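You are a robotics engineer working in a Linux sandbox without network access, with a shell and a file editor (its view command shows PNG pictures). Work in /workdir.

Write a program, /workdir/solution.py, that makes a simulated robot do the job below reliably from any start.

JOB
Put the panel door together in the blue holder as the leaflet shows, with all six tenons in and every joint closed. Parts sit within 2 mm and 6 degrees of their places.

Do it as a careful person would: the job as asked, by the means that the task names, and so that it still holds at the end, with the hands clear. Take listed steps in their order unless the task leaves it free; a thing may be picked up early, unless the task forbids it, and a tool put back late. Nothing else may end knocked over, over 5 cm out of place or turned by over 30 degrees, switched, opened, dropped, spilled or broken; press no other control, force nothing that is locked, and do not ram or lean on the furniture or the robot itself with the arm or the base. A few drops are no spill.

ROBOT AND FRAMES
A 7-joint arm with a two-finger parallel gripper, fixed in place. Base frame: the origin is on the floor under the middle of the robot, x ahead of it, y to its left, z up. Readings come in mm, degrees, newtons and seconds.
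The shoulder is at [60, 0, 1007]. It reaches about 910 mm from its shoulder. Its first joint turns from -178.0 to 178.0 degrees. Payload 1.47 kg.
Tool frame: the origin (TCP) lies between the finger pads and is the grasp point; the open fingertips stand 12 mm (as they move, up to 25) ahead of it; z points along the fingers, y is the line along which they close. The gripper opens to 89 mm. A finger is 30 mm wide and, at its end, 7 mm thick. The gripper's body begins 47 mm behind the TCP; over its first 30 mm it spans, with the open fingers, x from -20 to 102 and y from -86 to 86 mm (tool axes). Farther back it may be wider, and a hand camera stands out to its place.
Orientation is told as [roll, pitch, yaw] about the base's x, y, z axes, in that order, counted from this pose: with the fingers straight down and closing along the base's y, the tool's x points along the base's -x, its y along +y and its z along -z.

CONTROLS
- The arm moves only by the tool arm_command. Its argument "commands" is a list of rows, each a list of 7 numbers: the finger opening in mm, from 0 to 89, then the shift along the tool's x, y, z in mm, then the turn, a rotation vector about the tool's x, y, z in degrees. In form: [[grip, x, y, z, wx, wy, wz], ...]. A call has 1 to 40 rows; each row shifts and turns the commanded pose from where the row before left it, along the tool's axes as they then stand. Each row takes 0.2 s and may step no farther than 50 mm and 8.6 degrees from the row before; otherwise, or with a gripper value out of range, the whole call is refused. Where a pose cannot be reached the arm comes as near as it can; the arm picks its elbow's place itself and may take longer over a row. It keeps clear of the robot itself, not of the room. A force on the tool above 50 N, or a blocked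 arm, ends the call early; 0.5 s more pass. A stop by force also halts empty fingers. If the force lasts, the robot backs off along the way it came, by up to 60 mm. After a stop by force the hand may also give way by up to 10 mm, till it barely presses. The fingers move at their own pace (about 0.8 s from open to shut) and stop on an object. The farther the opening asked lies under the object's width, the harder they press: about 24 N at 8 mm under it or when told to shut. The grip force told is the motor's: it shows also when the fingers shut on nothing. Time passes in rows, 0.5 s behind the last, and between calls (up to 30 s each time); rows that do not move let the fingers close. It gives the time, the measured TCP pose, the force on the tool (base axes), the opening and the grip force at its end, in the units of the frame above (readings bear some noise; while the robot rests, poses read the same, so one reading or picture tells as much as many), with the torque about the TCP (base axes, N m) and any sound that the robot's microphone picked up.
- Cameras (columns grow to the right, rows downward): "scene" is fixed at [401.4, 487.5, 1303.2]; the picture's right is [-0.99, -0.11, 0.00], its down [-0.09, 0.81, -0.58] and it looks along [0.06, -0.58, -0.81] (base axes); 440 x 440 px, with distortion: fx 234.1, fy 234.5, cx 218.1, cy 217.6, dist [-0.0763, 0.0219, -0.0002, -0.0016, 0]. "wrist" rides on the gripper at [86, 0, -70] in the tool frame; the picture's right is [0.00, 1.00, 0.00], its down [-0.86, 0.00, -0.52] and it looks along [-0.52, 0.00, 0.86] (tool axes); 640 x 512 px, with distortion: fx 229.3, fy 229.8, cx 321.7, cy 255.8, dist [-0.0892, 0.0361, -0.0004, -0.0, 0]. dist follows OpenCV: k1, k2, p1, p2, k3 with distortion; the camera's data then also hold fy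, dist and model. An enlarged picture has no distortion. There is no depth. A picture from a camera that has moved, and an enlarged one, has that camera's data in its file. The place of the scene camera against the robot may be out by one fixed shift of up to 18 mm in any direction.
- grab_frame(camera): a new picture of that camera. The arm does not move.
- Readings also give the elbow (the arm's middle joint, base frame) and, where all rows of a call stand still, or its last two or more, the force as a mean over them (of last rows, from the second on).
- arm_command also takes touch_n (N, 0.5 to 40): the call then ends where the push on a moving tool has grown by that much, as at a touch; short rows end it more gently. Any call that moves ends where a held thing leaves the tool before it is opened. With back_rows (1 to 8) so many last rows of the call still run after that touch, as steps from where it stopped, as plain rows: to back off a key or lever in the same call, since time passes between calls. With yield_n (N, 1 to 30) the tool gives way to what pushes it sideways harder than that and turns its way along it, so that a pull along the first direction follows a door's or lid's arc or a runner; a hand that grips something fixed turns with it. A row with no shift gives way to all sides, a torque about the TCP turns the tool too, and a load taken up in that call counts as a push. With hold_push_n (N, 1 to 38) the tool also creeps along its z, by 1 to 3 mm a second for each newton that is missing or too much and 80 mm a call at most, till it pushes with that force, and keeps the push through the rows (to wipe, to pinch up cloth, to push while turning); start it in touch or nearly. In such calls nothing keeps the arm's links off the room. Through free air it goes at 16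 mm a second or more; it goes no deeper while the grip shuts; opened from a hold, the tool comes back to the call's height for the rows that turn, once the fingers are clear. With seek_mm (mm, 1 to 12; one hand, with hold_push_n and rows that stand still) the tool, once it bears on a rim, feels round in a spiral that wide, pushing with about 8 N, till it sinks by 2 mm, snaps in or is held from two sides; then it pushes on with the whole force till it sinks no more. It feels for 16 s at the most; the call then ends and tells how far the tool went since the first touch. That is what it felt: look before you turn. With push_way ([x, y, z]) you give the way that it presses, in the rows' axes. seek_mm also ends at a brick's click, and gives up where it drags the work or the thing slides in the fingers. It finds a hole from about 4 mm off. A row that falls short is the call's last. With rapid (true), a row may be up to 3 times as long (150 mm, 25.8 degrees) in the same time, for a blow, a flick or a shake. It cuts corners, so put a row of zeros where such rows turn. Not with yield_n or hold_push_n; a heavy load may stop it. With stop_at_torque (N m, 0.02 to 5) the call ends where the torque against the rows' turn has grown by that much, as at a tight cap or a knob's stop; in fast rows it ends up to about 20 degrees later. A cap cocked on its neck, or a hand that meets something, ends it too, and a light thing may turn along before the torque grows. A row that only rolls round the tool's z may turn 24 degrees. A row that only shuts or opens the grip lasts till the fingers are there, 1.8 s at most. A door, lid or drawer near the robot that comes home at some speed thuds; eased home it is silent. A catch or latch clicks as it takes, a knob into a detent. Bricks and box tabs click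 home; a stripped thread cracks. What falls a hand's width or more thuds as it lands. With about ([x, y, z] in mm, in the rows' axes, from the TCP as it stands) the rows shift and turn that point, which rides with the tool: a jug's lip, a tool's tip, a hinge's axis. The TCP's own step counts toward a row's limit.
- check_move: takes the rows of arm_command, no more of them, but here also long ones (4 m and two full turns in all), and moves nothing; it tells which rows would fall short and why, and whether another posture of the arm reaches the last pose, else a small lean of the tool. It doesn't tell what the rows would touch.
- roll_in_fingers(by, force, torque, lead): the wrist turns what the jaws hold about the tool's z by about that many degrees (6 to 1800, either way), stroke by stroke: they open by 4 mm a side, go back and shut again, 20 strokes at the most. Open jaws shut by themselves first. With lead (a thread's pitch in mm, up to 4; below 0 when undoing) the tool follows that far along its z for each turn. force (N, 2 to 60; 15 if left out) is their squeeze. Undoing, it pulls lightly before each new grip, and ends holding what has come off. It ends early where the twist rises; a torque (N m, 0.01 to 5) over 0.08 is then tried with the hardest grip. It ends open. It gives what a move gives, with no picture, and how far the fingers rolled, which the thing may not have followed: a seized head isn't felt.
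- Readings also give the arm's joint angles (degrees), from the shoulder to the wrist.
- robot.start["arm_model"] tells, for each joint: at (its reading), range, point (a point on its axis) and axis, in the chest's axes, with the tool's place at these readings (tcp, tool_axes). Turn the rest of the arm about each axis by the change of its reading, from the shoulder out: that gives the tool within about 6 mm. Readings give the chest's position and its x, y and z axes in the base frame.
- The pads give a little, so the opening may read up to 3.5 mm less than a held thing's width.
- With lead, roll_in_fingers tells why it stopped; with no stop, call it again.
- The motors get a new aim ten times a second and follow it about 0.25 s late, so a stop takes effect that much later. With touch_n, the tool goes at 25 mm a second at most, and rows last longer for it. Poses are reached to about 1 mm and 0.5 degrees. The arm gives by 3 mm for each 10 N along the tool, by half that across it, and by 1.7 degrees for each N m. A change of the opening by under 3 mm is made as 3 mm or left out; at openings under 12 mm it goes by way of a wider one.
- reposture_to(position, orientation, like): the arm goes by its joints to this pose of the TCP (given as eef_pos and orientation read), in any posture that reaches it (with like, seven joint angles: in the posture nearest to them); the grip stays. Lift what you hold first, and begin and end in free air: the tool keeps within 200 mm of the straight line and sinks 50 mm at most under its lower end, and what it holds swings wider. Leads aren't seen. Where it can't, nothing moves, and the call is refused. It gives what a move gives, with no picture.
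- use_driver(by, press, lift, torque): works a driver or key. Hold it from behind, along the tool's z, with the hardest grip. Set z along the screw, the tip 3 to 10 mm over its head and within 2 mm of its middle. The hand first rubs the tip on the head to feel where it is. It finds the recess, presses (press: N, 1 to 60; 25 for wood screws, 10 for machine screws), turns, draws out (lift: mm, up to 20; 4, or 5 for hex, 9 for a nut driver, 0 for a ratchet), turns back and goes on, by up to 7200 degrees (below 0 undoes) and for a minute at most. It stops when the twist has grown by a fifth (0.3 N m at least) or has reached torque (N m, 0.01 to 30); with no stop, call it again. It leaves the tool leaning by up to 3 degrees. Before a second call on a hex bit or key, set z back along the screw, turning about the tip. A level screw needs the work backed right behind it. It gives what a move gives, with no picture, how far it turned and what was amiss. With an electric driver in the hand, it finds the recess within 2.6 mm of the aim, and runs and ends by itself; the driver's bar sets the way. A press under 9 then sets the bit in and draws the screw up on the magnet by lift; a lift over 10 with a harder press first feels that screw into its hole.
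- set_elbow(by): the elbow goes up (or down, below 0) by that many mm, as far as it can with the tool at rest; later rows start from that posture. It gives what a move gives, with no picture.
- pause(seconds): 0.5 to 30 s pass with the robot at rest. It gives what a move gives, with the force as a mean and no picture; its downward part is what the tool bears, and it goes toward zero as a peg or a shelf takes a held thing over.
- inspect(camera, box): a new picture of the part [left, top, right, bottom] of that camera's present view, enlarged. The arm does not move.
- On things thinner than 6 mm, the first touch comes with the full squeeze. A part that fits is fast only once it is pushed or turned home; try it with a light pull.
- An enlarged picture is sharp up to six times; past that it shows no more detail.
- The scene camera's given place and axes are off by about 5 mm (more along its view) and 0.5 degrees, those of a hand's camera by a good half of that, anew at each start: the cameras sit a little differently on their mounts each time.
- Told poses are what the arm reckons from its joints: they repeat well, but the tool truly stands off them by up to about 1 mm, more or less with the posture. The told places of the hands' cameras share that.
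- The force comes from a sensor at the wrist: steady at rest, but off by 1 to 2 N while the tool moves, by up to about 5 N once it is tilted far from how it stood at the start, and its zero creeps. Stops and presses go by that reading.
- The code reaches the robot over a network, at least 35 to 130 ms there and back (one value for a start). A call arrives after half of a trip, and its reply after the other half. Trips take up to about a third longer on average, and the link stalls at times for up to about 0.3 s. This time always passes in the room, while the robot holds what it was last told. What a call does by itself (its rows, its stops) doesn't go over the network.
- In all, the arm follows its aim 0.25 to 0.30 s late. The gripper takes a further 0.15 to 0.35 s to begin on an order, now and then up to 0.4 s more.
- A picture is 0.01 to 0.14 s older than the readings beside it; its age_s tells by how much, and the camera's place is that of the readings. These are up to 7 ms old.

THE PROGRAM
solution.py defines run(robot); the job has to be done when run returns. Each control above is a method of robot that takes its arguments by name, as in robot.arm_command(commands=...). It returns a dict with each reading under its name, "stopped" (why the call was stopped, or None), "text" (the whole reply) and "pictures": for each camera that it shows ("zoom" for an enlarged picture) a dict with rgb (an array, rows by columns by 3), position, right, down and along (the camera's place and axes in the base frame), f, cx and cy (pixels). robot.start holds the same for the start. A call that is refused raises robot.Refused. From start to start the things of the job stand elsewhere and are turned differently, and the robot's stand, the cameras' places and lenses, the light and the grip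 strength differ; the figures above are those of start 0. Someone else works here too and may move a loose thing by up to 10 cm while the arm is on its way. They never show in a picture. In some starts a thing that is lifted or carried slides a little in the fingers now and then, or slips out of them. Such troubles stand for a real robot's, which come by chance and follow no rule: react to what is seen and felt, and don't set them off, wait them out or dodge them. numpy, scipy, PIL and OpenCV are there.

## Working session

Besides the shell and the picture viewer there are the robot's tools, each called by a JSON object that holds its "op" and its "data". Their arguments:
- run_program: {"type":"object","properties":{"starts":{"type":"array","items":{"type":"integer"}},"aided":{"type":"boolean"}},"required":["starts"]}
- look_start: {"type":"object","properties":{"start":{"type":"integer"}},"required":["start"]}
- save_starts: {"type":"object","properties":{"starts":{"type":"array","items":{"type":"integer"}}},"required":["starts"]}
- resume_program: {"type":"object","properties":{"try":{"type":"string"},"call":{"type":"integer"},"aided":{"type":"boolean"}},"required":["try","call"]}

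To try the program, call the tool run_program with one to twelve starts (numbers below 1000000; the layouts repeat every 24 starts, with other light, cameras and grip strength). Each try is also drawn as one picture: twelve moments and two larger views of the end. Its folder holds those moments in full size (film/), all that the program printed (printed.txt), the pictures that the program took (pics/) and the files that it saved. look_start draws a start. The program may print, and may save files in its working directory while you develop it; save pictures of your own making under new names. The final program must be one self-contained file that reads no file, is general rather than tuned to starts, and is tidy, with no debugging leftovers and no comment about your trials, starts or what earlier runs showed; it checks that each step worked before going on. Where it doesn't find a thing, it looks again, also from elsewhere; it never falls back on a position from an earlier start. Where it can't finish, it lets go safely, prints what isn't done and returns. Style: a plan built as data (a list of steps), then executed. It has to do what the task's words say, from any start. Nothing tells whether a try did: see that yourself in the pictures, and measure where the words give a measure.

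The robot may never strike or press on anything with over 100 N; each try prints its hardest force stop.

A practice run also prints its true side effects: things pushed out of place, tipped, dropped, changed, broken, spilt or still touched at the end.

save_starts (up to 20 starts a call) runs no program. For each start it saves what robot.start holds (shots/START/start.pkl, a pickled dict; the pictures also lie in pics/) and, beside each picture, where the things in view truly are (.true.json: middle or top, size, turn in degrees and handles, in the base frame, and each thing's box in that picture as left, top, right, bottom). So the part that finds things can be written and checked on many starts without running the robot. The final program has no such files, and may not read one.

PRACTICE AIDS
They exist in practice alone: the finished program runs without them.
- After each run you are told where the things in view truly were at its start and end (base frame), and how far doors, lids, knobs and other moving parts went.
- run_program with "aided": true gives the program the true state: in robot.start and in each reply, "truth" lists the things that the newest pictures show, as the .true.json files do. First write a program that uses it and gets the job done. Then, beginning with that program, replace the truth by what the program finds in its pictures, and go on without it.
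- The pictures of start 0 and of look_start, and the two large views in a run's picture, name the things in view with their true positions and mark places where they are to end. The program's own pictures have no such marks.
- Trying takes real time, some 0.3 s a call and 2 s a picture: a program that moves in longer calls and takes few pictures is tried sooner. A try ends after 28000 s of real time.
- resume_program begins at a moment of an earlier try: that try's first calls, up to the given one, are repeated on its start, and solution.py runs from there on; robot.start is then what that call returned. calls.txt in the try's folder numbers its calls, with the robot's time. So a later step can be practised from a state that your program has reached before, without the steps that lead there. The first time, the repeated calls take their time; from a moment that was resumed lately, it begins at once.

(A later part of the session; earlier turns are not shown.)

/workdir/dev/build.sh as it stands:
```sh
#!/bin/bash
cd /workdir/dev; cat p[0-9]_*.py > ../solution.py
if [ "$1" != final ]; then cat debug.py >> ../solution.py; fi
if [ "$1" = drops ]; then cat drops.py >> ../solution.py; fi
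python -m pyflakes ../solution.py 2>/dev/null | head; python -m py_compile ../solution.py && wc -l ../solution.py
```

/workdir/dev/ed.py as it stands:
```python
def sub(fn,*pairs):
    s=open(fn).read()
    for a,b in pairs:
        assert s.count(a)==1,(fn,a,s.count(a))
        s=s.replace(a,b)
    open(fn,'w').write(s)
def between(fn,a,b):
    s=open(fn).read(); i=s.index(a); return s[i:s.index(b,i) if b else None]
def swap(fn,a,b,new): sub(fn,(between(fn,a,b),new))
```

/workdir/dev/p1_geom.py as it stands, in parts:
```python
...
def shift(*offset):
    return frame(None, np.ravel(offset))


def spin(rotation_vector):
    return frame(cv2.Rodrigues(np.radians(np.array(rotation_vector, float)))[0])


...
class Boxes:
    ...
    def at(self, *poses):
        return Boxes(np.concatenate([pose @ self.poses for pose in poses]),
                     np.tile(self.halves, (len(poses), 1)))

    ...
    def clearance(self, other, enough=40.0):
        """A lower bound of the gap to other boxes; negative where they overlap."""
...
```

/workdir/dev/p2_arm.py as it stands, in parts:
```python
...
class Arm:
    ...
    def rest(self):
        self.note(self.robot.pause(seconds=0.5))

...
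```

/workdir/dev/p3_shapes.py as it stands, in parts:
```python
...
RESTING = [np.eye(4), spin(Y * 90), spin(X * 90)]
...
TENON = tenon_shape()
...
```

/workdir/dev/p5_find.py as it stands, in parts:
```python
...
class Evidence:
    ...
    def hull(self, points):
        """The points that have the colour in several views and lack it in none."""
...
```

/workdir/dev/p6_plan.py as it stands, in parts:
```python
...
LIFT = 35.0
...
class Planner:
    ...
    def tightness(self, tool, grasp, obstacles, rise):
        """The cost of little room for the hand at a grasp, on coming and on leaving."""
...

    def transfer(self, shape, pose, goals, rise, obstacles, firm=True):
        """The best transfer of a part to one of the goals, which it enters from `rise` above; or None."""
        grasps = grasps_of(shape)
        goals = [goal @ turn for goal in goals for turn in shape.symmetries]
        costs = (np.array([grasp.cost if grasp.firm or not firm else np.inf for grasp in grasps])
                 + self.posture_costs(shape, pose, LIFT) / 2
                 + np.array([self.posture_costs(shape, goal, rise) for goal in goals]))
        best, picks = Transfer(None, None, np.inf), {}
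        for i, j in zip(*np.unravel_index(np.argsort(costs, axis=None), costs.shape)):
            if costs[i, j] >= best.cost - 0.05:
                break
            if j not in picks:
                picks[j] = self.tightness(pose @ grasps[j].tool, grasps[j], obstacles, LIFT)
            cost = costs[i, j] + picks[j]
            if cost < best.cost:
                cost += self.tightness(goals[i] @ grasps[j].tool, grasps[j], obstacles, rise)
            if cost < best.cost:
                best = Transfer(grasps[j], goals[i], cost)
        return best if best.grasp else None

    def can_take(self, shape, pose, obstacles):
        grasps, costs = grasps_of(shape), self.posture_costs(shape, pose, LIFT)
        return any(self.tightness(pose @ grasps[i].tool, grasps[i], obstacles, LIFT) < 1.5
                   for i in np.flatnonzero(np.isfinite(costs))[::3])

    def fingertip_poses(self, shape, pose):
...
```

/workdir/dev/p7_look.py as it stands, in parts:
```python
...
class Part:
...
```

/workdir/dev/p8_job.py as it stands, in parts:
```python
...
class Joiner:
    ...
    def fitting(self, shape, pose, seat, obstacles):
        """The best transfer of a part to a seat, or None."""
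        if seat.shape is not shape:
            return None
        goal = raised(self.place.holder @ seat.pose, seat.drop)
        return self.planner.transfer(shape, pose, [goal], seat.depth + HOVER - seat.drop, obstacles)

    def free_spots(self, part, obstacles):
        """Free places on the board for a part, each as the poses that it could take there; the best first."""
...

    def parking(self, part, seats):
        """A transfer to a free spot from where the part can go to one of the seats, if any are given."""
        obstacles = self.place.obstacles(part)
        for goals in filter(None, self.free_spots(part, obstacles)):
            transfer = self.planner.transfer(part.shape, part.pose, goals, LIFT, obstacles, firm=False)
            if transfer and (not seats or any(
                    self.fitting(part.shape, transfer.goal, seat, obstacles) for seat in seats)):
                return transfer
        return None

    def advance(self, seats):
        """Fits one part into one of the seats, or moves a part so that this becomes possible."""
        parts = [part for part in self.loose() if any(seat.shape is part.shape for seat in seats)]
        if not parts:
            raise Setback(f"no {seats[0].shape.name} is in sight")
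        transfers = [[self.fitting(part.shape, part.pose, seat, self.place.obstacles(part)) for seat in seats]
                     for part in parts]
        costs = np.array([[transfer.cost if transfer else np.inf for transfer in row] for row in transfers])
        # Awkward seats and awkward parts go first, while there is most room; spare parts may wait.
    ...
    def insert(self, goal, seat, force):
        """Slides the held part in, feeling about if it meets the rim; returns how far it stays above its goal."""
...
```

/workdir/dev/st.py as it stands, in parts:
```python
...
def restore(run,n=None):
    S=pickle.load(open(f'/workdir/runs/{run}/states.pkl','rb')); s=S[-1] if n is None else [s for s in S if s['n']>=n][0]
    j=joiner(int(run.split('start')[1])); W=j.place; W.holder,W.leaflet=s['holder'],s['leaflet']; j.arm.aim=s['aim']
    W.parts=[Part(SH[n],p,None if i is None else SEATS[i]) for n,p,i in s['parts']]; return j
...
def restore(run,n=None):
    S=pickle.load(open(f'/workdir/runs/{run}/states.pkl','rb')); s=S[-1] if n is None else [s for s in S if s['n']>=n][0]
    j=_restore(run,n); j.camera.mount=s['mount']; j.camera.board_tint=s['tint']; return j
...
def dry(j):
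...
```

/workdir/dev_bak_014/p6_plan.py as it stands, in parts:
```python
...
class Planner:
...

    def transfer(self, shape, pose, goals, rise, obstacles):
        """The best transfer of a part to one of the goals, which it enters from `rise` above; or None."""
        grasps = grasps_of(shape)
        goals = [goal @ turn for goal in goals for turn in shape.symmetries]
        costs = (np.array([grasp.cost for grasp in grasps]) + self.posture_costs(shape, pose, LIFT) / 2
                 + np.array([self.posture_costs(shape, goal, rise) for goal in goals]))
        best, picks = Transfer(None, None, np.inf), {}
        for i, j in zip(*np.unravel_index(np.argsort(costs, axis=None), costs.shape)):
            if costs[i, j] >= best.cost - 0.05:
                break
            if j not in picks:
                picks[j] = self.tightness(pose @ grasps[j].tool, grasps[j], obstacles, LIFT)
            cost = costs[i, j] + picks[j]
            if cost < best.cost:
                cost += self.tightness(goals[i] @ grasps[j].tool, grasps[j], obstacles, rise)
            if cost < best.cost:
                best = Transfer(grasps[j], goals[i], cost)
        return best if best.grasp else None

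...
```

```bash
cd /workdir/dev; cat > /tmp/e.py <<'E'
from ed import *
sub('p6_plan.py',("def transfer(self, shape, pose, goals, rise, obstacles, firm=True):","def transfer(self, shape, pose, goals, rise, obstacles):"),
("np.array([grasp.cost if grasp.firm or not firm else np.inf for grasp in grasps])","np.array([grasp.cost + 2 * (not grasp.firm) for grasp in grasps])"),
("""        return any(self.tightness(pose @ grasps[i].tool, grasps[i], obstacles, LIFT) < 1.5
                   for i in np.flatnonzero(np.isfinite(costs))[::3])
""","""        return sum(self.tightness(pose @ grasps[i].tool, grasps[i], obstacles, LIFT) < np.inf
                   for i in np.flatnonzero(np.isfinite(costs))[::3]) >= 4
"""))
swap('p8_job.py','    def parking(','    def advance(','''    def parking(self, part, seats):
        """A transfer to a free spot from where the part can go to one of the seats, if any are given."""
        shape, obstacles = part.shape, self.place.obstacles(part)
        for goals in self.free_spots(part, obstacles):
            while goals and (transfer := self.planner.transfer(shape, part.pose, goals, LIFT, obstacles)):
                if not seats or any(self.fitting(shape, transfer.goal, seat, obstacles) for seat in seats):
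                    return transfer
                goals = [goal for goal in goals
                         if not any(np.allclose(goal @ turn, transfer.goal) for turn in shape.symmetries)]
        return None

''')
E
PYTHONPATH=. python /tmp/e.py && ./build.sh drops; cat > /tmp/q.py <<'E'
import sys; sys.path.insert(0,'/workdir/dev')
from st import *
rng=np.random.default_rng(int(sys.argv[1]))
for run,n in (('016_start28',60),('016_start32',280),('016_start35',80),('016_start39',270)):
  for it in range(7):
    j=restore(run,n); W=j.place; W.parts=[p for p in W.parts if p.seat or p.shape is not TENON]; obs=W.obstacles()
    while True:
        xy=rng.uniform((-360,-215),(100,60)); rest=RESTING[1 if rng.random()<0.25 else 2]; h=np.abs(rest[2,:3])@TENON.half
        z=[z for z in (-10,0,2,10) if -0.01<TENON.hull.at(W.holder@shift(*xy,z+h+0.05)@rest).clearance(obs)<0.1]
        if z:
            pose=W.holder@shift(*xy,z[0]+h+.05)@spin(Z*rng.uniform(0,360))@rest
            if TENON.hull.at(pose).clearance(obs)>0: break
    W.parts.append(Part(TENON,pose)); print(run[-2:],xy.round(),z[0],'flat' if h<5 else 'side',end=''); dry(j)
E
python /tmp/q.py 1 > /tmp/o1 2>&1 & python t8.py 0 1 5 6 8 18 20 | cut -c1-400; wait; cat /tmp/o1
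```

```text
1922 ../solution.py
0 27s ten[ 0 10] w20 l0/0 t-31/-19 c4.1 | end[ 0 52] w40 l45/45 t46/-20 c5.2 | PARK end[ 0 48] w40 l15/15 t-2/0 c2.1 | mid[-2 48] w20 l30/30 t-59/83 c1.4 | pan[21 54] w6 l45/45 t-66/88 c3.2 | pan[-3 50] w6 l30/30 t-71/76 c1.5 | ten[ 1 12] w8 l15/15 t51/70 c2.3 | ten[ 0 13] w8 l0/0 t54/82 c1.6 | ten[-1 12] w8 l15/15 t55/-83 c1.6
1 24s mid[ 0 38] w40 l30/30 t-20/-7 c2.5 | PARK end[ -6 -48] w20 l51/15 t-30/-23 c2.4 | end[ -7 -36] w20 l60/30 t-22/-82 c2.8 | end[ 0 39] w40 l15/15 t33/-19 c1.7 | pan[21 54] w6 l45/45 t-66/88 c3.2 | pan[-3 50] w6 l30/30 t-71/76 c1.5 | ten[ 1 12] w8 l15/15 t51/70 c2.3 | ten[ 0 13] w8 l0/0 t55/82 c1.6 | ten[-1 12] w8 l15/15 t58/-83 c1.6
5 20s PARK mid[  0 -42] w40 l30/60 t-17/87 c8.0 | ten[ 0 13] w8 l0/0 t48/81 c1.6 | ten[-1 12] w8 l15/15 t48/-82 c1.6 | ten[-1 12] w8 l15/15 t52/66 c1.6
6 19s mid[ 0 38] w40 l30/30 t-20/-2 c2.5 | PARK end[  0 -36] w40 l45/45 t-23/-86 c7.0 | ten[ 0 13] w8 l0/0 t48/86 c1.6 | ten[-1 12] w8 l15/15 t56/-78 c1.6 | ten[-1 12] w8 l15/15 t60/72 c1.6
8 18s end[-2 48] w20 l30/30 t-19/96 c1.4 | mid[-2 48] w20 l30/30 t33/83 c1.4 | pan[21 54] w6 l45/45 t-66/88 c3.2 | pan[-3 50] w6 l30/30 t-71/76 c1.5 | ten[ 1 12] w8 l15/15 t54/70 c2.3 | ten[ 0 13] w8 l0/0 t55/82 c1.6 | ten[-1 12] w8 l15/15 t58/-83 c1.6
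18 18s end[-8 31] w20 l45/45 t-12/76 c3.1 | ten[ 0 13] w8 l0/0 t59/-87 c1.6 | ten[-1 12] w8 l15/15 t62/77 c1.6 | ten[-1 12] w8 l15/15 t64/-73 c1.6
20 19s mid[-13  -1] w20 l45/45 t-28/84 c4.0 | ten[ 0 13] w8 l0/0 t52/86 c1.6 | ten[-1 12] w8 l15/15 t53/-77 c1.6 | ten[-1 12] w8 l15/15 t57/71 c1.6
28 [-217.  -99.] 2 flat  PARK tenon 20.0 30.0 60.0 [356.06 -59.56 766.05] [ 0.  0. -1.] 12.4
28 [-107. -207.] -10 flat  PARK tenon 20.0 0.0 0.0 [616.11 -99.21 752.05] [-0.  1.  0.] 8.4
28 [-266. -143.] 2 flat  PARK tenon 20.0 30.0 60.0 [356.06 -59.56 766.05] [ 0.  0. -1.] 12.3
28 [-137.   55.] 0 flat  PARK tenon 36.0 0.0 0.0 [616.11 -99.21 752.05] [ 0.  1. -0.] 7.1
28 [-111. -139.] -10 side  PARK tenon 8.0 0.0 0.0 [356.06 -59.56 758.05] [-1. -0.  0.] 6.2
28 [ -3. -46.] 0 flat  PARK tenon 20.0 45.0 45.0 [356.06 -59.56 766.05] [-0.  0.  1.] 8.9
28 [-117.  -89.] -10 side  PARK tenon 8.0 0.0 0.0 [356.06 -59.56 758.05] [-1. -0.  0.] 1.8
32 [ 32. -52.] 0 flat  FIT tenon 20.0 45.0 45.0 [ 0.    1.71 11.41] 11.5
32 [-126.  -75.] -10 flat  PARK tenon 20.0 45.0 45.0 [ 505.76 -159.56  765.78] [-0.  0.  1.] 10.1
32 [-272.    6.] 10 side  PARK tenon 36.0 15.0 15.0 [ 505.76 -159.56  757.78] [-1. -0.  0.] 5.6
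32 [-143. -140.] -10 side  PARK tenon 8.0 0.0 0.0 [ 505.76 -159.56  757.78] [-1.  0. -0.] 2.0
32 [-261.  -39.] 10 flat  PARK tenon 20.0 60.0 30.0 [ 505.76 -159.56  765.78] [-0.  0.  1.] 9.6
32 [-291.  -82.] 10 flat  FIT tenon 20.0 45.0 45.0 [  0.     1.71 -11.41] 11.6
32 [ -89. -208.] -10 flat  FIT tenon 20.0 60.0 30.0 [ 0.    1.82 13.24] 10.0
35 [20. 29.] 0 flat  DRAG tenon 0.0 [ 28.67 -20.07   0.  ]
35 [-331.   12.] 10 side  DRAG tenon 20.0 [-71.64 -54.48   0.  ]
35 [  13. -121.] -10 flat  PARK tenon 20.0 30.0 60.0 [ 456.19 -110.16  766.1 ] [ 0.  0. -1.] 12.3
35 [-326. -144.] 2 flat  DRAG tenon 0.0 [-24.6 -24.9   0. ]
35 [-301. -112.] 2 flat  DRAG tenon 0.0 [-26.13 -23.29   0.  ]
35 [-150.  -54.] 0 flat  PARK tenon 20.0 30.0 60.0 [ 456.19 -110.16  766.1 ] [ 0.  0. -1.] 12.3
35 [-192.  -92.] -10 flat  DRAG tenon 0.0 [-29.48 -18.87   0.  ]
39 [-267. -137.] 2 flat  PARK tenon 20.0 60.0 30.0 [ 355.37 -259.16  766.54] [ 0.  0. -1.] 9.6
39 [-95.  52.] 0 flat  DRAG tenon 20.0 [ 27.91 -21.13   0.  ]
39 [-11. -51.] 0 flat  DRAG tenon 35.0 [-34.99   0.66   0.  ]
39 [-262. -179.] 2 flat  PARK tenon 20.0 45.0 45.0 [ 355.37 -259.16  766.54] [-0.  0.  1.] 10.1
39 [-224.   -4.] -10 flat  PARK tenon 20.0 30.0 60.0 [ 355.37 -259.16  766.54] [ 0.  0. -1.] 12.2
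39 [  84. -105.] -10 flat  PARK tenon 20.0 30.0 60.0 [ 355.41 -299.16  766.54] [-0.  0.  1.] 12.4
39 [-303.  -13.] 10 side  FIT tenon 8.0 60.0 30.0 [ -6.59   0.   -13.06] 7.8
```

```bash
cd /workdir; ls; ls dev; wc -l dev/p*.py solution.py; cat dev/build.sh; cat dev/drops.py; cat summ.txt | head -40
```

```text
__pycache__
dev
dev_bak_014
pics
runs
shots
solution.py
start0
summ.py
summ.txt
base0.py
build.sh
col.py
debug.py
drops.py
e1.py
e2.py
e3.py
ed.py
hand_overlay.py
kin0.py
lg.sh
m1.py
mont.py
mounts.pkl
mounts2.pkl
off.py
ov.py
p1_geom.py
p2_arm.py
p3_shapes.py
p4_vision.py
p5_find.py
p6_plan.py
p7_look.py
p8_job.py
st.py
t1.py
t2.py
t3.py
t4.py
t5.py
t6.py
t7.py
t8.py
t9.py
truth.py
v1.py
v2.py
v3.py
v4.py
v5.py
v6.py
x1.py
   154 dev/p1_geom.py
   212 dev/p2_arm.py
   143 dev/p3_shapes.py
   192 dev/p4_vision.py
   188 dev/p5_find.py
   199 dev/p6_plan.py
   351 dev/p7_look.py
   359 dev/p8_job.py
  1922 solution.py
  3720 total
#!/bin/bash
cd /workdir/dev; cat p[0-9]_*.py > ../solution.py
if [ "$1" != final ]; then cat debug.py >> ../solution.py; fi
if [ "$1" = drops ]; then cat drops.py >> ../solution.py; fi
python -m pyflakes ../solution.py 2>/dev/null | head; python -m py_compile ../solution.py && wc -l ../solution.py

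# ---- test hook: lets parts fall in order to exercise the recovery
_RNG = []; _DROPPED = Counter()
_CHANCE = {'tenon': 0.4, 'end rail': 0.3, 'middle rail': 0.3, 'stile': 0.35, 'panel': 0.1}
_travel = Workplace.travel
def _dtravel(s, pose, path=None):
    j = _JOB[0]
    if not _RNG: _RNG.append(np.random.default_rng(int(s.camera.first.rgb.astype(int).sum())))
    progress = len(s.parts) - len(j.loose())
    if j.held and not _DROPPED[progress] and sum(_DROPPED.values()) < 4 and _RNG[0].random() < _CHANCE[j.held.shape.name]:
        path = s.route_to(pose); n = int(_RNG[0].integers(1, 14)); _DROPPED[progress] += 1
        s.arm.follow(path[:n]); _log('DROP', j.held.shape.name, 'row', n, 'of', len(path), (s.arm.tool @ j.grip)[:3, 3])
        s.arm.set_fingers(j.grasp.width + 4); s.arm.rest(); s.arm.set_fingers(0); s.arm.rest(); j.check_grip()
    _travel(s, pose, path)
Workplace.travel = _dtravel
=== start 0 [288.0, 414.5, 1020.5] [0.0, 0.0, -0.1] chest [-0.1, 0.1, 1007.0] scene [ 401.4  487.5 1303.2] 229.3 234.1
   panel [582, -220, 818] -90 2;   panel [682, -220, 818] -90 2;   stile [535, 80, 769] -90 180;   stile [605, 71, 769] 103 0;   end rail [746, 457, 811] -11 0;   end rail [783, 205, 811] -77 0;   middle rail [733, 318, 811] -34 0;
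    tenons [(520, 315, 767, -90), (520, 365, 767, -90), (520, 415, 767, -90), (575, 315, 767, -90), (575, 365, 767, -90), (575, 415, 767, -90)]
=== start 1 [388.6, 11.8, 1059.9] [-0.1, 0.1, -0.1] chest [0.0, -0.1, 1006.9] scene [ 232.9  636.9 1309.4] 229.3 198.7
   holder [705, 80, 763] -90 0;   panel [582, -220, 818] -90 2;   panel [682, -220, 818] -90 2;   parts board [645, 80, 755] -90 0;   stile [535, 80, 769] -90 180;   stile [610, 80, 769] -90 0;   end rail [644, 448, 811] -19 0;   end rail [870, 351, 793] -5 54;   middle rail [750, 438, 811] -78 0;
    tenons [(520, 315, 767, -90), (520, 365, 767, -90), (520, 415, 767, -90), (575, 315, 767, -90), (575, 365, 767, -90), (575, 415, 767, -90)]
=== start 2 [462.5, -25.5, 994.4] [0.0, 0.0, 0.0] chest [-0.0, -0.0, 1006.9] scene [ 227.7  634.5 1307.8] 229.3 186.5
   holder [555, -20, 763] -90 0;   leaflet [793, 71, 873] -90 0;   panel [432, -320, 818] -90 2;   panel [532, -320, 818] -90 2;   parts board [495, -20, 755] -90 0;   stile [385, -20, 769] -90 180;   stile [440, -65, 769] -90 0;   end rail [531, 336, 811] -112 0;   end rail [638, 6, 811] 88 0;   middle rail [645, 218, 811] 13 0;
    tenons [(370, 215, 767, -90), (370, 265, 767, -90), (370, 315, 767, -90), (425, 215, 767, -90), (425, 265, 767, -90), (425, 315, 767, -90)]
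=== start 3 [488.0, -217.0, 994.4] [0.0, 0.0, 0.0] chest [-0.1, 0.1, 1007.1] scene [  64.3  640.9 1307.4] 229.3 215.6
   ?? {'name': 'blue t-shirt', 'centre': [612.0, -532.0, 758.0], 'corners': [[818.0, -558.0, 761.0], [844.0, -507.0, 750.0], [443.0, -417.0, 748.0], [368.0, -592.0, 748.0]], 'top_z': 796.0, 'own_corners': [[462.0, -647.0, 742.0], [545.0, -521.0, 765.0], [495.0, -594.0, 746.0], [374.0, -567.0, 747.0]], 'lies_open': 0.25, 'neck': [476.0, -404.0, 742.0], 'box': [-40, 66, 207, 363]}
   holder [605, 30, 763] -90 0;   panel [482, -270, 818] -90 2;   panel [583, -270, 818] -90 2;   parts board [545, 30, 755] -90 0;   stile [435, 30, 769] -90 180;   stile [510, 30, 769] -90 0;   end rail [561, 450, 802] 127 0;   end rail [670, 417, 811] 75 0;   middle rail [724, 386, 802] -87 0;
    tenons [(420, 265, 767, -90), (420, 315, 767, -90), (420, 365, 767, -90), (475, 265, 767, -90), (475, 315, 767, -90), (475, 365, 767, -90)]
=== start 4 [266.4, 420.2, 1003.3] [0.2, 0.0, 0.1] chest [-0.0, -0.0, 1007.1] scene [ 399.9  489.8 1301.7] 229.3 219.2
   holder [555, 180, 763] -90 0;   panel [432, -120, 818] -90 2;   panel [532, -120, 818] -90 2;   parts board [495, 180, 755] -90 0;   stile [385, 180, 769] -90 180;   stile [467, 220, 769] -96 0;   end rail [338, 372, 811] 19 0;   end rail [530, 401, 811] 65 0;   middle rail [639, 432, 811] -15 0;
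    tenons [(370, 415, 767, -90), (370, 465, 767, -90), (370, 515, 767, -90), (425, 415, 767, -90), (425, 465, 767, -90), (425, 515, 767, -90)]
=== start 5 [408.0, 338.3, 1000.2] [0.0, 0.0, -0.1] chest [0.0, -0.0, 1007.2] scene [  61.   639.4 1305.6] 229.3 237.8
   holder [605, 80, 763] -90 0;   panel [482, -220, 818] -90 2;   panel [582, -220, 818] -90 2;   parts board [545, 80, 755] -90 0;   stile [435, 80, 769] -90 180;   stile [510, 80, 769] -90 0;   end rail [550, 325, 811] -175 0;   end rail [699, 316, 811] -175 0;   middle rail [797, 430, 750] 104 90;
    tenons [(420, 315, 767, -90), (420, 365, 767, -90), (420, 415, 767, -90), (475, 315, 767, -90), (475, 365, 767, -90), (475, 415, 767, -90)]
=== start 6 [369.8, 126.6, 1052.9] [-0.1, 0.0, -0.1] chest [0.1, 0.1, 1007.1] scene [  63.8 -639.4 1468.1] 229.3 211.2
   holder [655, 30, 763] -90 0;   panel [532, -270, 818] -90 2;   panel [632, -270, 818] -90 2;   parts board [595, 30, 755] -90 0;   stile [485, 30, 769] -90 180;   stile [560, 30, 769] -90 0;   end rail [482, 457, 802] -116 0;   end rail [832, 313, 750] 90 90;   middle rail [756, 380, 811] 98 0;
    tenons [(470, 265, 767, -90), (470, 315, 767, -90), (470, 365, 767, -90), (525, 265, 767, -90), (525, 315, 767, -90), (525, 365, 767, -90)]
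=== start 7 [369.5, 98.4, 1079.2] [0.0, 0.0, -0.1] chest [0.2, -0.0, 1007.1] scene [ 402.3 -485.9 1464.6] 229.3 238.4
   holder [655, 80, 763] -90 0;   panel [532, -220, 818] -90 2;   panel [632, -220, 818] -90 2;   parts board [595, 80, 755] -90 0;   stile [485, 80, 769] -90 180;   stile [560, 80, 769] -90 0;   end rail [425, 498, 802] 64 0;   end rail [850, 340, 750] 77 90;   middle rail [712, 298, 811] 10 0;
    tenons [(470, 315, 767, -90), (470, 365, 767, -90), (470, 415, 767, -90), (525, 315, 767, -90), (525, 365, 767, -90), (525, 415, 767, -90)]
=== start 8 [335.5, 139.0, 1020.9] [0.0, -0.2, -0.3] chest [-0.1, -0.0, 1006.9] scene [ 405.1  488.8 1303.1] 229.3 227.1
   panel [582, -220, 818] -90 2;   panel [682, -220, 818] -90 2;   parts board [645, 80, 755] -90 0;   stile [535, 80, 769] -90 180;   stile [610, 80, 769] -90 0;   end rail [738, 437, 811] 13 0;   end rail [787, 130, 811] -148 0;   middle rail [752, 318, 811] 58 0;
    tenons [(520, 315, 767, -90), (520, 365, 767, -90), (520, 415, 767, -90), (575, 315, 767, -90), (575, 365, 767, -90), (575, 415, 767, -90)]
=== start 9 [477.9, -29.8, 1090.2] [0.0, 0.0, -0.1] chest [-0.2, 0.0, 1007.1] scene [  62.6  491.3 1465.6] 229.3 246.4
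   holder [655, -20, 763] -90 0;   panel [532, -320, 818] -90 2;   panel [632, -320, 818] -90 2;   parts board [595, -20, 755] -90 0;   stile [485, -20, 769] -90 180;   stile [560, -20, 769] -90 0;   end rail [590, 201, 811] -123 0;   end rail [744, 333, 811] 78 0;   middle rail [687, 360, 811] 161 0;
    tenons [(470, 215, 767, -90), (470, 265, 767, -90), (470, 315, 767, -90), (525, 215, 767, -90), (525, 265, 767, -90), (525, 315, 767, -90)]
=== start 10 [502.2, -181.4, 986.7] [0.0, 0.0, -0.1] chest [0.1, 0.1, 1007.0] scene [  62.6  639.  1307.1] 229.3 212.6
   ?? {'name': 'blue t-shirt', 'centre': [562.0, -432.0, 758.0], 'corners': [[768.0, -459.0, 761.0], [793.0, -407.0, 750.0], [393.0, -317.0, 748.0], [318.0, -492.0, 748.0]], 'top_z': 796.0, 'own_corners': [[412.0, -547.0, 742.0], [495.0, -421.0, 765.0], [445.0, -494.0, 746.0], [324.0, -467.0, 747.0]], 'lies_open': 0.25, 'neck': [426.0, -305.0, 742.0], 'box': [-49, -41, 234, 343]}
   holder [555, 130, 763] -90 0;   panel [432, -170, 818] -90 2;   panel [532, -170, 818] -90 2;   parts board [495, 130, 755] -90 0;   stile [385, 130, 769] -90 180;   stile [460, 130, 769] -90 0;   end rail [468, 357, 811] 112 0;   end rail [630, 476, 811] 7 0;   middle rail [601, 368, 811] -136 0;
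    tenons [(370, 365, 767, -90), (370, 415, 767, -90), (370, 465, 767, -90), (425, 365, 767, -90), (425, 415, 767, -90), (425, 465, 767, -90)]
=== start 11 [470.3, 252.8, 1022.3] [0.0, 0.0, 0.0] chest [-0.0, -0.1, 1006.9] scene [  62.7  640.4 1306.2] 229.3 196.1
   holder [655, 130, 763] -90 0;   panel [532, -170, 818] -90 2;   panel [633, -170, 818] -90 2;   parts board [595, 130, 755] -90 0;   stile [485, 130, 769] -90 180;   stile [560, 130, 769] -90 0;   end rail [445, 317, 811] 116 0;   end rail [645, 354, 811] 53 0;   middle rail [646, 492, 811] -133 0;
    tenons [(470, 365, 767, -90), (470, 415, 767, -90), (470, 465, 767, -90), (525, 365, 767, -90), (525, 415, 767, -90), (525, 465, 767, -90)]
=== start 12 [387.5, 116.9, 1088.9] [0.0, 0.0, 0.0] chest [0.1, 0.1, 1006.9] scene [  65.2 -489.5 1309.8] 229.3 207.0
   holder [605, 30, 763] -90 0;   panel [482, -270, 818] -90 2;   panel [582, -270, 818] -90 2;   parts board [545, 30, 755] -90 0;   stile [435, 30, 769] -90 180;   stile [510, 30, 769] -90 0;   end rail [518, 383, 811] 99 0;   end rail [614, 410, 811] -164 0;   middle rail [635, 270, 811] -174 0;
```

```bash
cd /workdir/dev; cat p1*.py p2*.py p3*.py
```

```text
"""Assembles a frame-and-panel door in its holder, in the order of the leaflet.

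Every part is found with the wrist camera by fitting its edges, and is measured
again in the fingers before it is joined. Lengths are in mm, angles in degrees,
and poses are 4x4 matrices. In a part's own frame x runs along the door, y
through it and z upwards.
"""
import itertools
from collections import Counter
from dataclasses import dataclass
from functools import cache, cached_property

import cv2
import numpy as np
from scipy import ndimage
from scipy.sparse.csgraph import connected_components
from scipy.spatial import cKDTree
from scipy.spatial.transform import Rotation


class Setback(Exception):
    """A step did not work out; it may be tried again."""


# ---------------------------------------------------------------- geometry

X, Y, Z = np.eye(3)
CORNERS = np.array(list(itertools.product((-1, 1), repeat=3)), float)


def frame(axes=None, origin=(0, 0, 0)):
    pose = np.eye(4)
    if axes is not None:
        pose[:3, :3] = axes
    pose[:3, 3] = origin
    return pose


def shift(*offset):
    return frame(None, np.ravel(offset))


def spin(rotation_vector):
    return frame(cv2.Rodrigues(np.radians(np.array(rotation_vector, float)))[0])


def nudge(change):
    """The pose for three shifts followed by a rotation vector."""
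    return shift(change[:3]) @ spin(change[3:6])


def inverse(pose):
    return frame(pose[:3, :3].T, -pose[:3, :3].T @ pose[:3, 3])


def difference(first, second):
    """The nudge, in the first pose's axes, that leads to the second."""
    step = inverse(first) @ second
    return np.r_[step[:3, 3], Rotation.from_matrix(step[:3, :3]).as_rotvec(degrees=True)]


def distance(first, second):
    """How far two poses lie apart, in mm and in degrees."""
    step = difference(first, second)
    return np.linalg.norm(step[:3]), np.linalg.norm(step[3:])


def carry(pose, points):
    return np.asarray(points, float) @ pose[:3, :3].T + pose[:3, 3]


def unit(vectors):
    return vectors / np.maximum(np.linalg.norm(vectors, axis=-1, keepdims=True), 1e-9)


def wrap(angle):
    return (angle + 180) % 360 - 180


def heading(vectors):
    return np.degrees(np.arctan2(vectors[..., 1], vectors[..., 0]))


def angle_between(first, second):
    return np.degrees(np.arccos(np.clip(unit(first) @ unit(second), -1, 1)))


def slab_passage(start, rays, half):
    """How far along each ray it enters and leaves a box that lies round the origin."""
    near, far = (-half - start) / (rays + 1e-9), (half - start) / (rays + 1e-9)
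    return np.minimum(near, far).max(-1), np.maximum(near, far).min(-1)


class Boxes:
    """A solid made of boxes."""

    def __init__(self, poses=(), halves=()):
        self.poses = np.reshape(poses, (-1, 4, 4))
        self.halves = np.reshape(halves, (-1, 3))

    @classmethod
    def spanning(cls, *spans):
        """Boxes from spans (x0, x1, y0, y1, z0, z1)."""
        spans = np.array(spans, float).reshape(-1, 3, 2)
        return cls([shift(middle) for middle in spans.mean(2)], np.ptp(spans, axis=2) / 2)

    def __add__(self, other):
        return Boxes(np.concatenate([self.poses, other.poses]),
                     np.concatenate([self.halves, other.halves]))

    def at(self, *poses):
        return Boxes(np.concatenate([pose @ self.poses for pose in poses]),
                     np.tile(self.halves, (len(poses), 1)))

    def grown(self, margin):
        return Boxes(self.poses, np.maximum(self.halves + margin, 0.01))

    def corners(self):
        local = CORNERS * self.halves[:, None]
        return (local @ self.poses[:, :3, :3].transpose(0, 2, 1)
                + self.poses[:, None, :3, 3]).reshape(-1, 3)

    def clearance(self, other, enough=40.0):
        """A lower bound of the gap to other boxes; negative where they overlap."""
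        apart = other.poses[None, :, :3, 3] - self.poses[:, None, :3, 3]
        own, their = ((np.abs(b.poses[:, :3, :3]) @ b.halves[..., None])[..., 0]
                      for b in (self, other))
        i, j = np.nonzero((np.abs(apart) - own[:, None] - their[None]).max(2) < enough)
        if not len(i):
            return enough
        a = self.poses[i, :3, :3].transpose(0, 2, 1)
        b = other.poses[j, :3, :3].transpose(0, 2, 1)
        axes = np.concatenate([a, b, unit(np.cross(a[:, :, None], b[:, None])).reshape(-1, 9, 3)], 1)
        reach = (np.abs(axes @ a.transpose(0, 2, 1)) @ self.halves[i, :, None]
                 + np.abs(axes @ b.transpose(0, 2, 1)) @ other.halves[j, :, None])
        gaps = (np.abs(axes @ apart[i, j, :, None]) - reach)[..., 0]
        gaps[np.linalg.norm(axes, axis=2) < 0.5] = -np.inf
        return min(enough, gaps.max(1).min())

    def contain(self, points):
        inside = np.zeros(len(points), bool)
        for pose, half in zip(self.poses, self.halves):
            inside |= (np.abs(carry(inverse(pose), points)) <= half).all(1)
        return inside

    def hide(self, points, eye):
        """Which points cannot be seen from the eye."""
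        hidden = np.zeros(len(points), bool)
        for pose, half in zip(self.poses, self.halves):
            enter, leave = slab_passage(carry(inverse(pose), eye), (points - eye) @ pose[:3, :3], half)
            hidden |= (enter < leave) & (enter < 1) & (leave > 0)
        return hidden


# ---------------------------------------------------------------- arm and hand

TOOL_DOWN = frame(np.diag([-1.0, 1.0, -1.0]))
WIDE_OPEN = 89.0
CAMERA_PLACE = np.array([86.0, 0.0, -70.0])
HAND_BODY = Boxes.spanning(
    (-20, 20, -50, 50, -77, -47), (-36, 36, -50, 50, -150, -77), (-64, -30, -16, 16, -125, -80),
    (-46, 46, -46, 46, -290, -150))
HAND_CAMERA = Boxes.spanning((72, 106, -15, 15, -100, -64), (30, 85, -7, 7, -135, -85))


def fingertip(opening):
    """How far the fingertips stand ahead of the TCP; they swing on 55 mm links."""
    return np.sqrt(55.0 ** 2 - (opening / 2 - 8.9) ** 2) - 29.8


def finger_boxes(opening):
    pad, tip = opening / 2, fingertip(opening)
    finger = [(15, pad, pad + 7, tip - 12, tip), (15, pad, pad + 12, tip - 37, tip - 12),
              (16, pad, pad + 26, tip - 60, tip - 37), (14, 20, max(pad + 42, 68), -100, tip - 52)]
    return Boxes.spanning(*[(-x, x, side * y0, side * y1, z0, z1)
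                            for x, y0, y1, z0, z1 in finger for side in (1, -1)])


def hand_boxes(opening):
    return finger_boxes(opening) + HAND_BODY + HAND_CAMERA


def tool_pose(place, yaw, lean=(0, 0)):
    """The tool turned about the vertical, then leant by a horizontal rotation vector."""
    return shift(place) @ spin([*lean, 0]) @ spin(Z * yaw) @ TOOL_DOWN


def yaw_of(tools):
    return np.degrees(np.arctan2(-tools[..., 1, 0] - tools[..., 0, 1], tools[..., 1, 1] - tools[..., 0, 0]))


def lean_of(tools):
    return np.degrees(np.arccos(np.clip(-tools[..., 2, 2], -1, 1)))


def straight(start, end, step=40.0, turn=7.5):
    """Evenly spaced poses after the start, up to the end."""
    change = difference(start, end)
    count = int(max(np.linalg.norm(change[:3]) / step, np.linalg.norm(change[3:]) / turn)) + 1
    return [start @ nudge(change * (i + 1) / count) for i in range(count)]


def nearest_on(path, pose):
    """The pose on the path that is nearest to a given one, or that one if it lies well off the path."""
    fine = [path[0]] + [stop for pair in zip(path, path[1:]) for stop in straight(*pair, 0.5, 0.2)]
    best = min(fine, key=lambda stop: np.abs((stop - pose) * (200, 200, 200, 1)).sum())
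    return best if np.all(np.less(distance(best, pose), (4, 1.5))) else pose


class Kinematics:
    """What the arm can reach, from the model that the robot tells."""

    def __init__(self, start):
        model = start["arm_model"]
        chest = frame(np.transpose(start["chest axes"]), start["chest position"])
        self.rest = np.array(model["at"])
        self.limits = np.array(model["range"])
        self.points = carry(chest, model["point"])
        self.axes = unit(np.array(model["axis"]) @ chest[:3, :3].T)
        self.tool = chest @ frame(np.transpose(model["tool_axes"]), model["tcp"])
        self.shoulder, elbow, wrist = self.points[[1, 3, 5]]
        self.span = np.linalg.norm(elbow - self.shoulder) + np.linalg.norm(wrist - elbow)
        wrist = carry(inverse(self.tool), wrist)
        self.wrist_back, self.wrist_aside = -wrist[2], np.linalg.norm(wrist[:2])

    def bearing(self, places):
        return heading(places[..., :2] - self.shoulder[:2])

    def twist(self, tools):
        """The tool's yaw, counted from where its camera faces away from the robot."""
        return wrap(yaw_of(tools) - self.bearing(tools[..., :3, 3]) - 180)

    def wrist(self, tools):
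        along = tools[..., :3, 2]
        hub = tools[..., :3, 3] - along * self.wrist_back
        inward = self.shoulder - hub
        return hub + unit(inward - along * (inward * along).sum(-1, keepdims=True)) * self.wrist_aside

    def spare_reach(self, tools):
        length = np.linalg.norm(self.wrist(tools) - self.shoulder, axis=-1)
        return np.minimum(self.span - length, length - 170)

    def forearm(self, pose):
        """A box around the wrist and the near half of the forearm."""
        wrist = self.wrist(pose)
        along = unit(self.shoulder + Z * 100 - wrist)
        across = unit(np.cross(Z, along))
        axes = np.c_[along, across, np.cross(along, across)]
        return Boxes(frame(axes, wrist + along * 70), (120, 70, 52))

    def forward(self, joints):
        chain, points, axes = np.eye(4), [], []
        for point, axis, angle in zip(self.points, self.axes, joints - self.rest):
            points.append(carry(chain, point))
            axes.append(chain[:3, :3] @ axis)
            chain = chain @ shift(point) @ spin(axis * angle) @ shift(-point)
        return chain @ self.tool, np.array(points), np.array(axes)

    def elbow_up(self, pose):
        """Joint angles that reach the pose with the elbow on top."""
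        joints = np.array([self.bearing(pose[:3, 3]), 20, 0, 90, 0, 70, -self.twist(pose)], float)
        for _ in range(60):
            tool, points, axes = self.forward(joints)
            error = difference(tool, pose).reshape(2, 3) @ tool[:3, :3].T
            error = np.r_[np.degrees(error[0] / 300), error[1]]
            jacobian = np.r_[np.cross(axes, tool[:3, 3] - points).T / 300, axes.T]
            solver = jacobian.T @ np.linalg.inv(jacobian @ jacobian.T + 1e-4 * np.eye(6))
            upright = np.eye(7)[2] * -0.3 * joints[2]
            step = solver @ error + (np.eye(7) - solver @ jacobian) @ upright
            joints = np.clip(joints + step / max(1, np.abs(step).max() / 20), *self.limits.T)
        return joints

    def sweep(self, start, end):
        """Poses that lead round the robot, turning the way that the wrist allows."""
        def coordinates(pose):
            place = pose[:3, 3]
            lean = unit(np.cross(-Z, pose[:3, 2])) * lean_of(pose)
            return np.r_[np.linalg.norm(place[:2] - self.shoulder[:2]), self.bearing(place), place[2],
                         self.twist(pose), lean[:2]]

        def pose_at(radius, bearing, height, twist, *lean):
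            place = self.shoulder * (1, 1, 0) + carry(spin(Z * bearing), (radius, 0, height))
            return tool_pose(place, twist + bearing + 180, lean)

        first = coordinates(start)
        change = coordinates(end) - first
        length = np.linalg.norm([change[0], np.radians(change[1]) * first[0], change[2]])
        turn = np.linalg.norm([change[1] + change[3], *change[4:]])
        count = int(max(length / 35, turn / 7)) + 1
        return [pose_at(*first + change * (i + 1) / count) for i in range(count - 1)] + [end]


class Arm:
    """The robot's controls, in base-frame poses."""

    def __init__(self, robot):
        self.robot = robot
        self.kinematics = Kinematics(robot.start)
        self.note(robot.start)
        self.aim = self.tool
        self.opening = min(self.gap, WIDE_OPEN)

    def note(self, reply):
        turn = Rotation.from_euler("xyz", reply["orientation"], degrees=True)
        self.tool = frame(turn.as_matrix(), reply["eef_pos"]) @ TOOL_DOWN
        self.force, self.torque = np.array(reply["force"]), np.array(reply["ft_torque"])
        self.gap = reply["finger_gap"]
        self.joints = np.array(reply["joint angles"])
        self.elbow = np.array(reply["elbow"])
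        self.stopped = reply["stopped"]

    def follow(self, poses, **options):
        """Moves through the poses; returns False if the robot ended the move early."""
        path = [self.aim]
        for pose in poses:
            path += straight(path[-1], pose, 48, 8.4)
        for first in range(0, len(path) - 1, 40):
            leg = path[first:first + 41]
            rows = [[float(self.opening), *difference(a, b).tolist()] for a, b in zip(leg, leg[1:])]
            self.note(self.robot.arm_command(commands=rows, **options))
            self.aim = leg[-1]
            if self.stopped or distance(self.aim, self.tool)[0] > 12:
                self.aim = nearest_on(leg, self.tool)
                return False
        return True

    def move(self, pose, step=40.0, **options):
        return self.follow(straight(self.aim, pose, step), **options)

    def resync(self):
        """In free air the tool stands at its aim, so the reckoning may be corrected."""
        error = difference(self.aim, self.tool)
        far_off = np.linalg.norm(error[:3]) > 2 or np.linalg.norm(error[3:]) > 0.8
        self.aim = self.aim @ nudge(error * (1.0 if far_off else 0.3))

    def settle_at(self, pose, points):
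        """Goes to a pose, again while the joints' coarse steps leave these points aside; False at a touch."""
        for _ in range(4):
            if not self.follow(straight(self.aim, pose, 5) + [pose] * 2, touch_n=5):
                return False
            aside = carry(self.tool @ inverse(pose), points) - points
            if np.linalg.norm(aside[:, :2], axis=1).max() < 0.6:
                break
            self.resync()
        return True

    def keep_elbow_up(self):
        kinematics = self.kinematics
        sag = kinematics.forward(kinematics.elbow_up(self.aim))[1][3, 2] - self.elbow[2]
        if sag > 40:
            self.note(self.robot.set_elbow(by=float(sag)))

    def set_fingers(self, opening):
        self.opening = float(np.clip(opening, 0, WIDE_OPEN))
        self.follow([self.aim] * 2)

    def rest(self):
        self.note(self.robot.pause(seconds=0.5))

    def reposture(self, pose):
        angles = Rotation.from_matrix((pose @ TOOL_DOWN)[:3, :3]).as_euler("xyz", degrees=True)
        self.note(self.robot.reposture_to(position=pose[:3, 3].tolist(), orientation=angles.tolist(),
                                          like=self.kinematics.elbow_up(pose).tolist()))
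        self.aim = pose if distance(pose, self.tool)[0] < 3 else self.tool


# ---------------------------------------------------------------- the kit

def ring(*corners):
    return list(zip(corners, corners[1:] + corners[:1]))


def oblong(x0, x1, y0, y1):
    return [(x0, y0), (x1, y0), (x1, y1), (x0, y1)]


def rim(outline, z):
    return ring(*[(x, y, z) for x, y in outline])


def prism(outline, z0, z1):
    """The edges of an upright prism."""
    return rim(outline, z0) + rim(outline, z1) + [((x, y, z0), (x, y, z1)) for x, y in outline]


def blocks(spans):
    return [edge for span in spans for edge in prism(oblong(*span[:4]), *span[4:])]


def centred(*halves):
    return [(-x, x, -y, y, -z, z) for x, y, z in halves]


class Shape:
    """A thing's edges and solid, its colour, and the half turns that leave it the same."""

    def __init__(self, name, edges, solid, colour=None, half_turns=()):
        self.name, self.colour = name, colour
        self.edges = np.array(edges, float)
        self.solid = solid if isinstance(solid, Boxes) else Boxes.spanning(*solid)
        self.half = np.abs(self.edges).max((0, 1))
        self.hull = Boxes(np.eye(4), self.half)
        self.symmetries = [np.eye(4)] + [spin(axis * 180) for axis in half_turns]

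    def only(self, edges, solid=None):
        return Shape(self.name, edges, solid or self.solid, self.colour)

    @cached_property
    def plain(self):
        """The shape without its grooves and mortises."""
        return self if self.colour == "pale" else self.only(blocks(centred(self.half)), self.hull)

    @cached_property
    def restings(self):
        """The different ways in which it can rest on one of its faces."""
        ways = []
        for way in RESTING + [spin(X * 180) @ way for way in RESTING]:
            if not any(np.allclose((way @ turn)[2], other[2]) for turn in self.symmetries for other in ways):
                ways.append(way)
        return ways


RESTING = [np.eye(4), spin(Y * 90), spin(X * 90)]
JOINT_SPACING = 150.0
BOARD_TOP, TABLE_TOP = -10.0, -19.0
STILE_SLOTS = [edge for x0, x1, y in [(-160.2, -139.8, 4.2), (-137.7, -12.3, 3.5), (-10.2, 10.2, 4.2),
                                      (12.3, 137.7, 3.5), (139.8, 160.2, 4.2)]
               for edge in rim(oblong(x0, x1, -y, y), 20)]
RAIL_GROOVE = [edge for y in (-3.5, 3.5)
               for edge in ring((12.3, y, -62.5), (20, y, -62.5), (20, y, 62.5), (12.3, y, 62.5))[:3]]


def rail_shape(name, both_grooved):
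    grooved = [(20, -10), (20, -3.5), (12.3, -3.5), (12.3, 3.5), (20, 3.5), (20, 10)]
    other = grooved if both_grooved else [(20, -10), (20, 10)]
    mortise = oblong(-10.2, 10.2, -4.2, 4.2)
    edges = prism(grooved + [(-x, -y) for x, y in other], -62.5, 62.5) + rim(mortise, 62.5) + rim(mortise, -62.5)
    spans = [(-20, 20, 3.5, 10, -62.5, 62.5), (-20, 20, -10, -3.5, -62.5, 62.5),
             (-12.3 if both_grooved else -20, 12.3, -10, 10, -62.5, 62.5)]
    return Shape(name, edges, spans, "brown", [X, Y, Z] if both_grooved else [X])


def tenon_shape():
    def octagon(x, y, cut):
        half = [(x, cut - y), (x, y - cut), (x - cut, y), (cut - x, y)]
        return half + [(-a, -b) for a, b in half]

    tip = octagon(8.8, 2.8, 1.3)
    edges = prism(octagon(10, 4, 2), -16, 16) + rim(tip, 18) + rim(tip, -18)
    spans = centred((10, 2, 16), (9, 3, 16), (8, 4, 16), (8.8, 1.5, 18), (7.5, 2.8, 18))
    return Shape("tenon", edges, spans, "pale", [X, Y, Z])


def panel_shape():
    tip = oblong(-59.8, 59.8, -1.8, 1.8)
    edges = prism(oblong(-61, 61, -3, 3), -67, 67) + rim(tip, 69) + rim(tip, -69)
    return Shape("panel", edges, centred((61, 3, 67), (59.8, 1.8, 69)), "pale", [X, Y, Z])


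def holder_shape():
    spans = [(-185, 185, -40, 40, BOARD_TOP, 0)]
    for end in (1, -1):
        spans += [(end * 170.7, end * 180.5, -18, 18, 0, 14)]
        spans += [(end * 90, end * 150, side * 10.7, side * 18.5, 0, 17.5) for side in (1, -1)]
    return Shape("holder", blocks(spans), spans, "blue")


def leaflet_shape():
    """Its origin lies on the table, under the middle of the sheet's lower edge."""
    print_marks = [edge for span in [(8.5, 192, 25, 64.5), (16, 184.3, 40, 49.5), (-210, 210, 0, 300)]
                   for edge in rim(oblong(*span), 0)]
    solid = Boxes.spanning((-210, 210, 0, 300, -4, 0)).at(LEAFLET_FACE) + Boxes.spanning((-210, 210, 1, 193, 0, 4))
    return Shape("leaflet", carry(LEAFLET_FACE, print_marks), solid)


# The parts board and its racks are told in the holder's frame.
BOARD_SPAN = (-390, 390, -225, 105, TABLE_TOP, BOARD_TOP)
RACK_SPANS = [(-332, -268, -86, 86, BOARD_TOP, 10), (-357, -213, -201, -114, BOARD_TOP, 2),
              (250, 270, -150, 4, BOARD_TOP, 12), (330, 350, -150, 4, BOARD_TOP, 12)]
TENON_SOCKETS = [shift(x, y, 8) for y in (-130, -185) for x in (-235, -285, -335)]
PANEL_SLOTS = [shift(300, y, 59) for y in (-23, -123)]
LEAFLET_FACE = shift(0, 0, 5.7) @ spin(X * 60)
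LEAFLET_MARK = carry(LEAFLET_FACE, (100, 45, 0))

STILE = Shape("stile", blocks(centred((170, 10, 20))) + STILE_SLOTS, centred((170, 10, 20)), "brown", [Z])
END_RAIL = rail_shape("end rail", False)
MIDDLE_RAIL = rail_shape("middle rail", True)
TENON = tenon_shape()
PANEL = panel_shape()
HOLDER = holder_shape()
LEAFLET = leaflet_shape()
RACKS = Shape("racks", blocks(RACK_SPANS), RACK_SPANS, "pale")
BOARD = Shape("parts board", blocks([BOARD_SPAN]), [BOARD_SPAN])
FINGERS = Shape("open fingers", [
    edge for side in (1, -1) for edge in np.array([
        ((15.65, 51.87, -6), (15.65, 51.87, 6)), ((15.49, 47.3, 10.35), (15.49, 50.7, 10.35)),
        ((-8, 44.4, 10.49), (10, 44.4, 10.49)), ((-14.13, 44.4, -21), (-14.13, 44.4, 5))]) * (1, side, 1)], [])


def assembly(things):
    """One shape out of several, each given with its pose."""
    solid = sum((shape.solid.at(pose) for shape, pose in things), Boxes())
    edges = np.concatenate([carry(pose, shape.edges) for shape, pose in things])
    return Shape("assembly", edges, solid)


FIXTURES = assembly([(shape, np.eye(4)) for shape in (HOLDER, RACKS, BOARD)])
```

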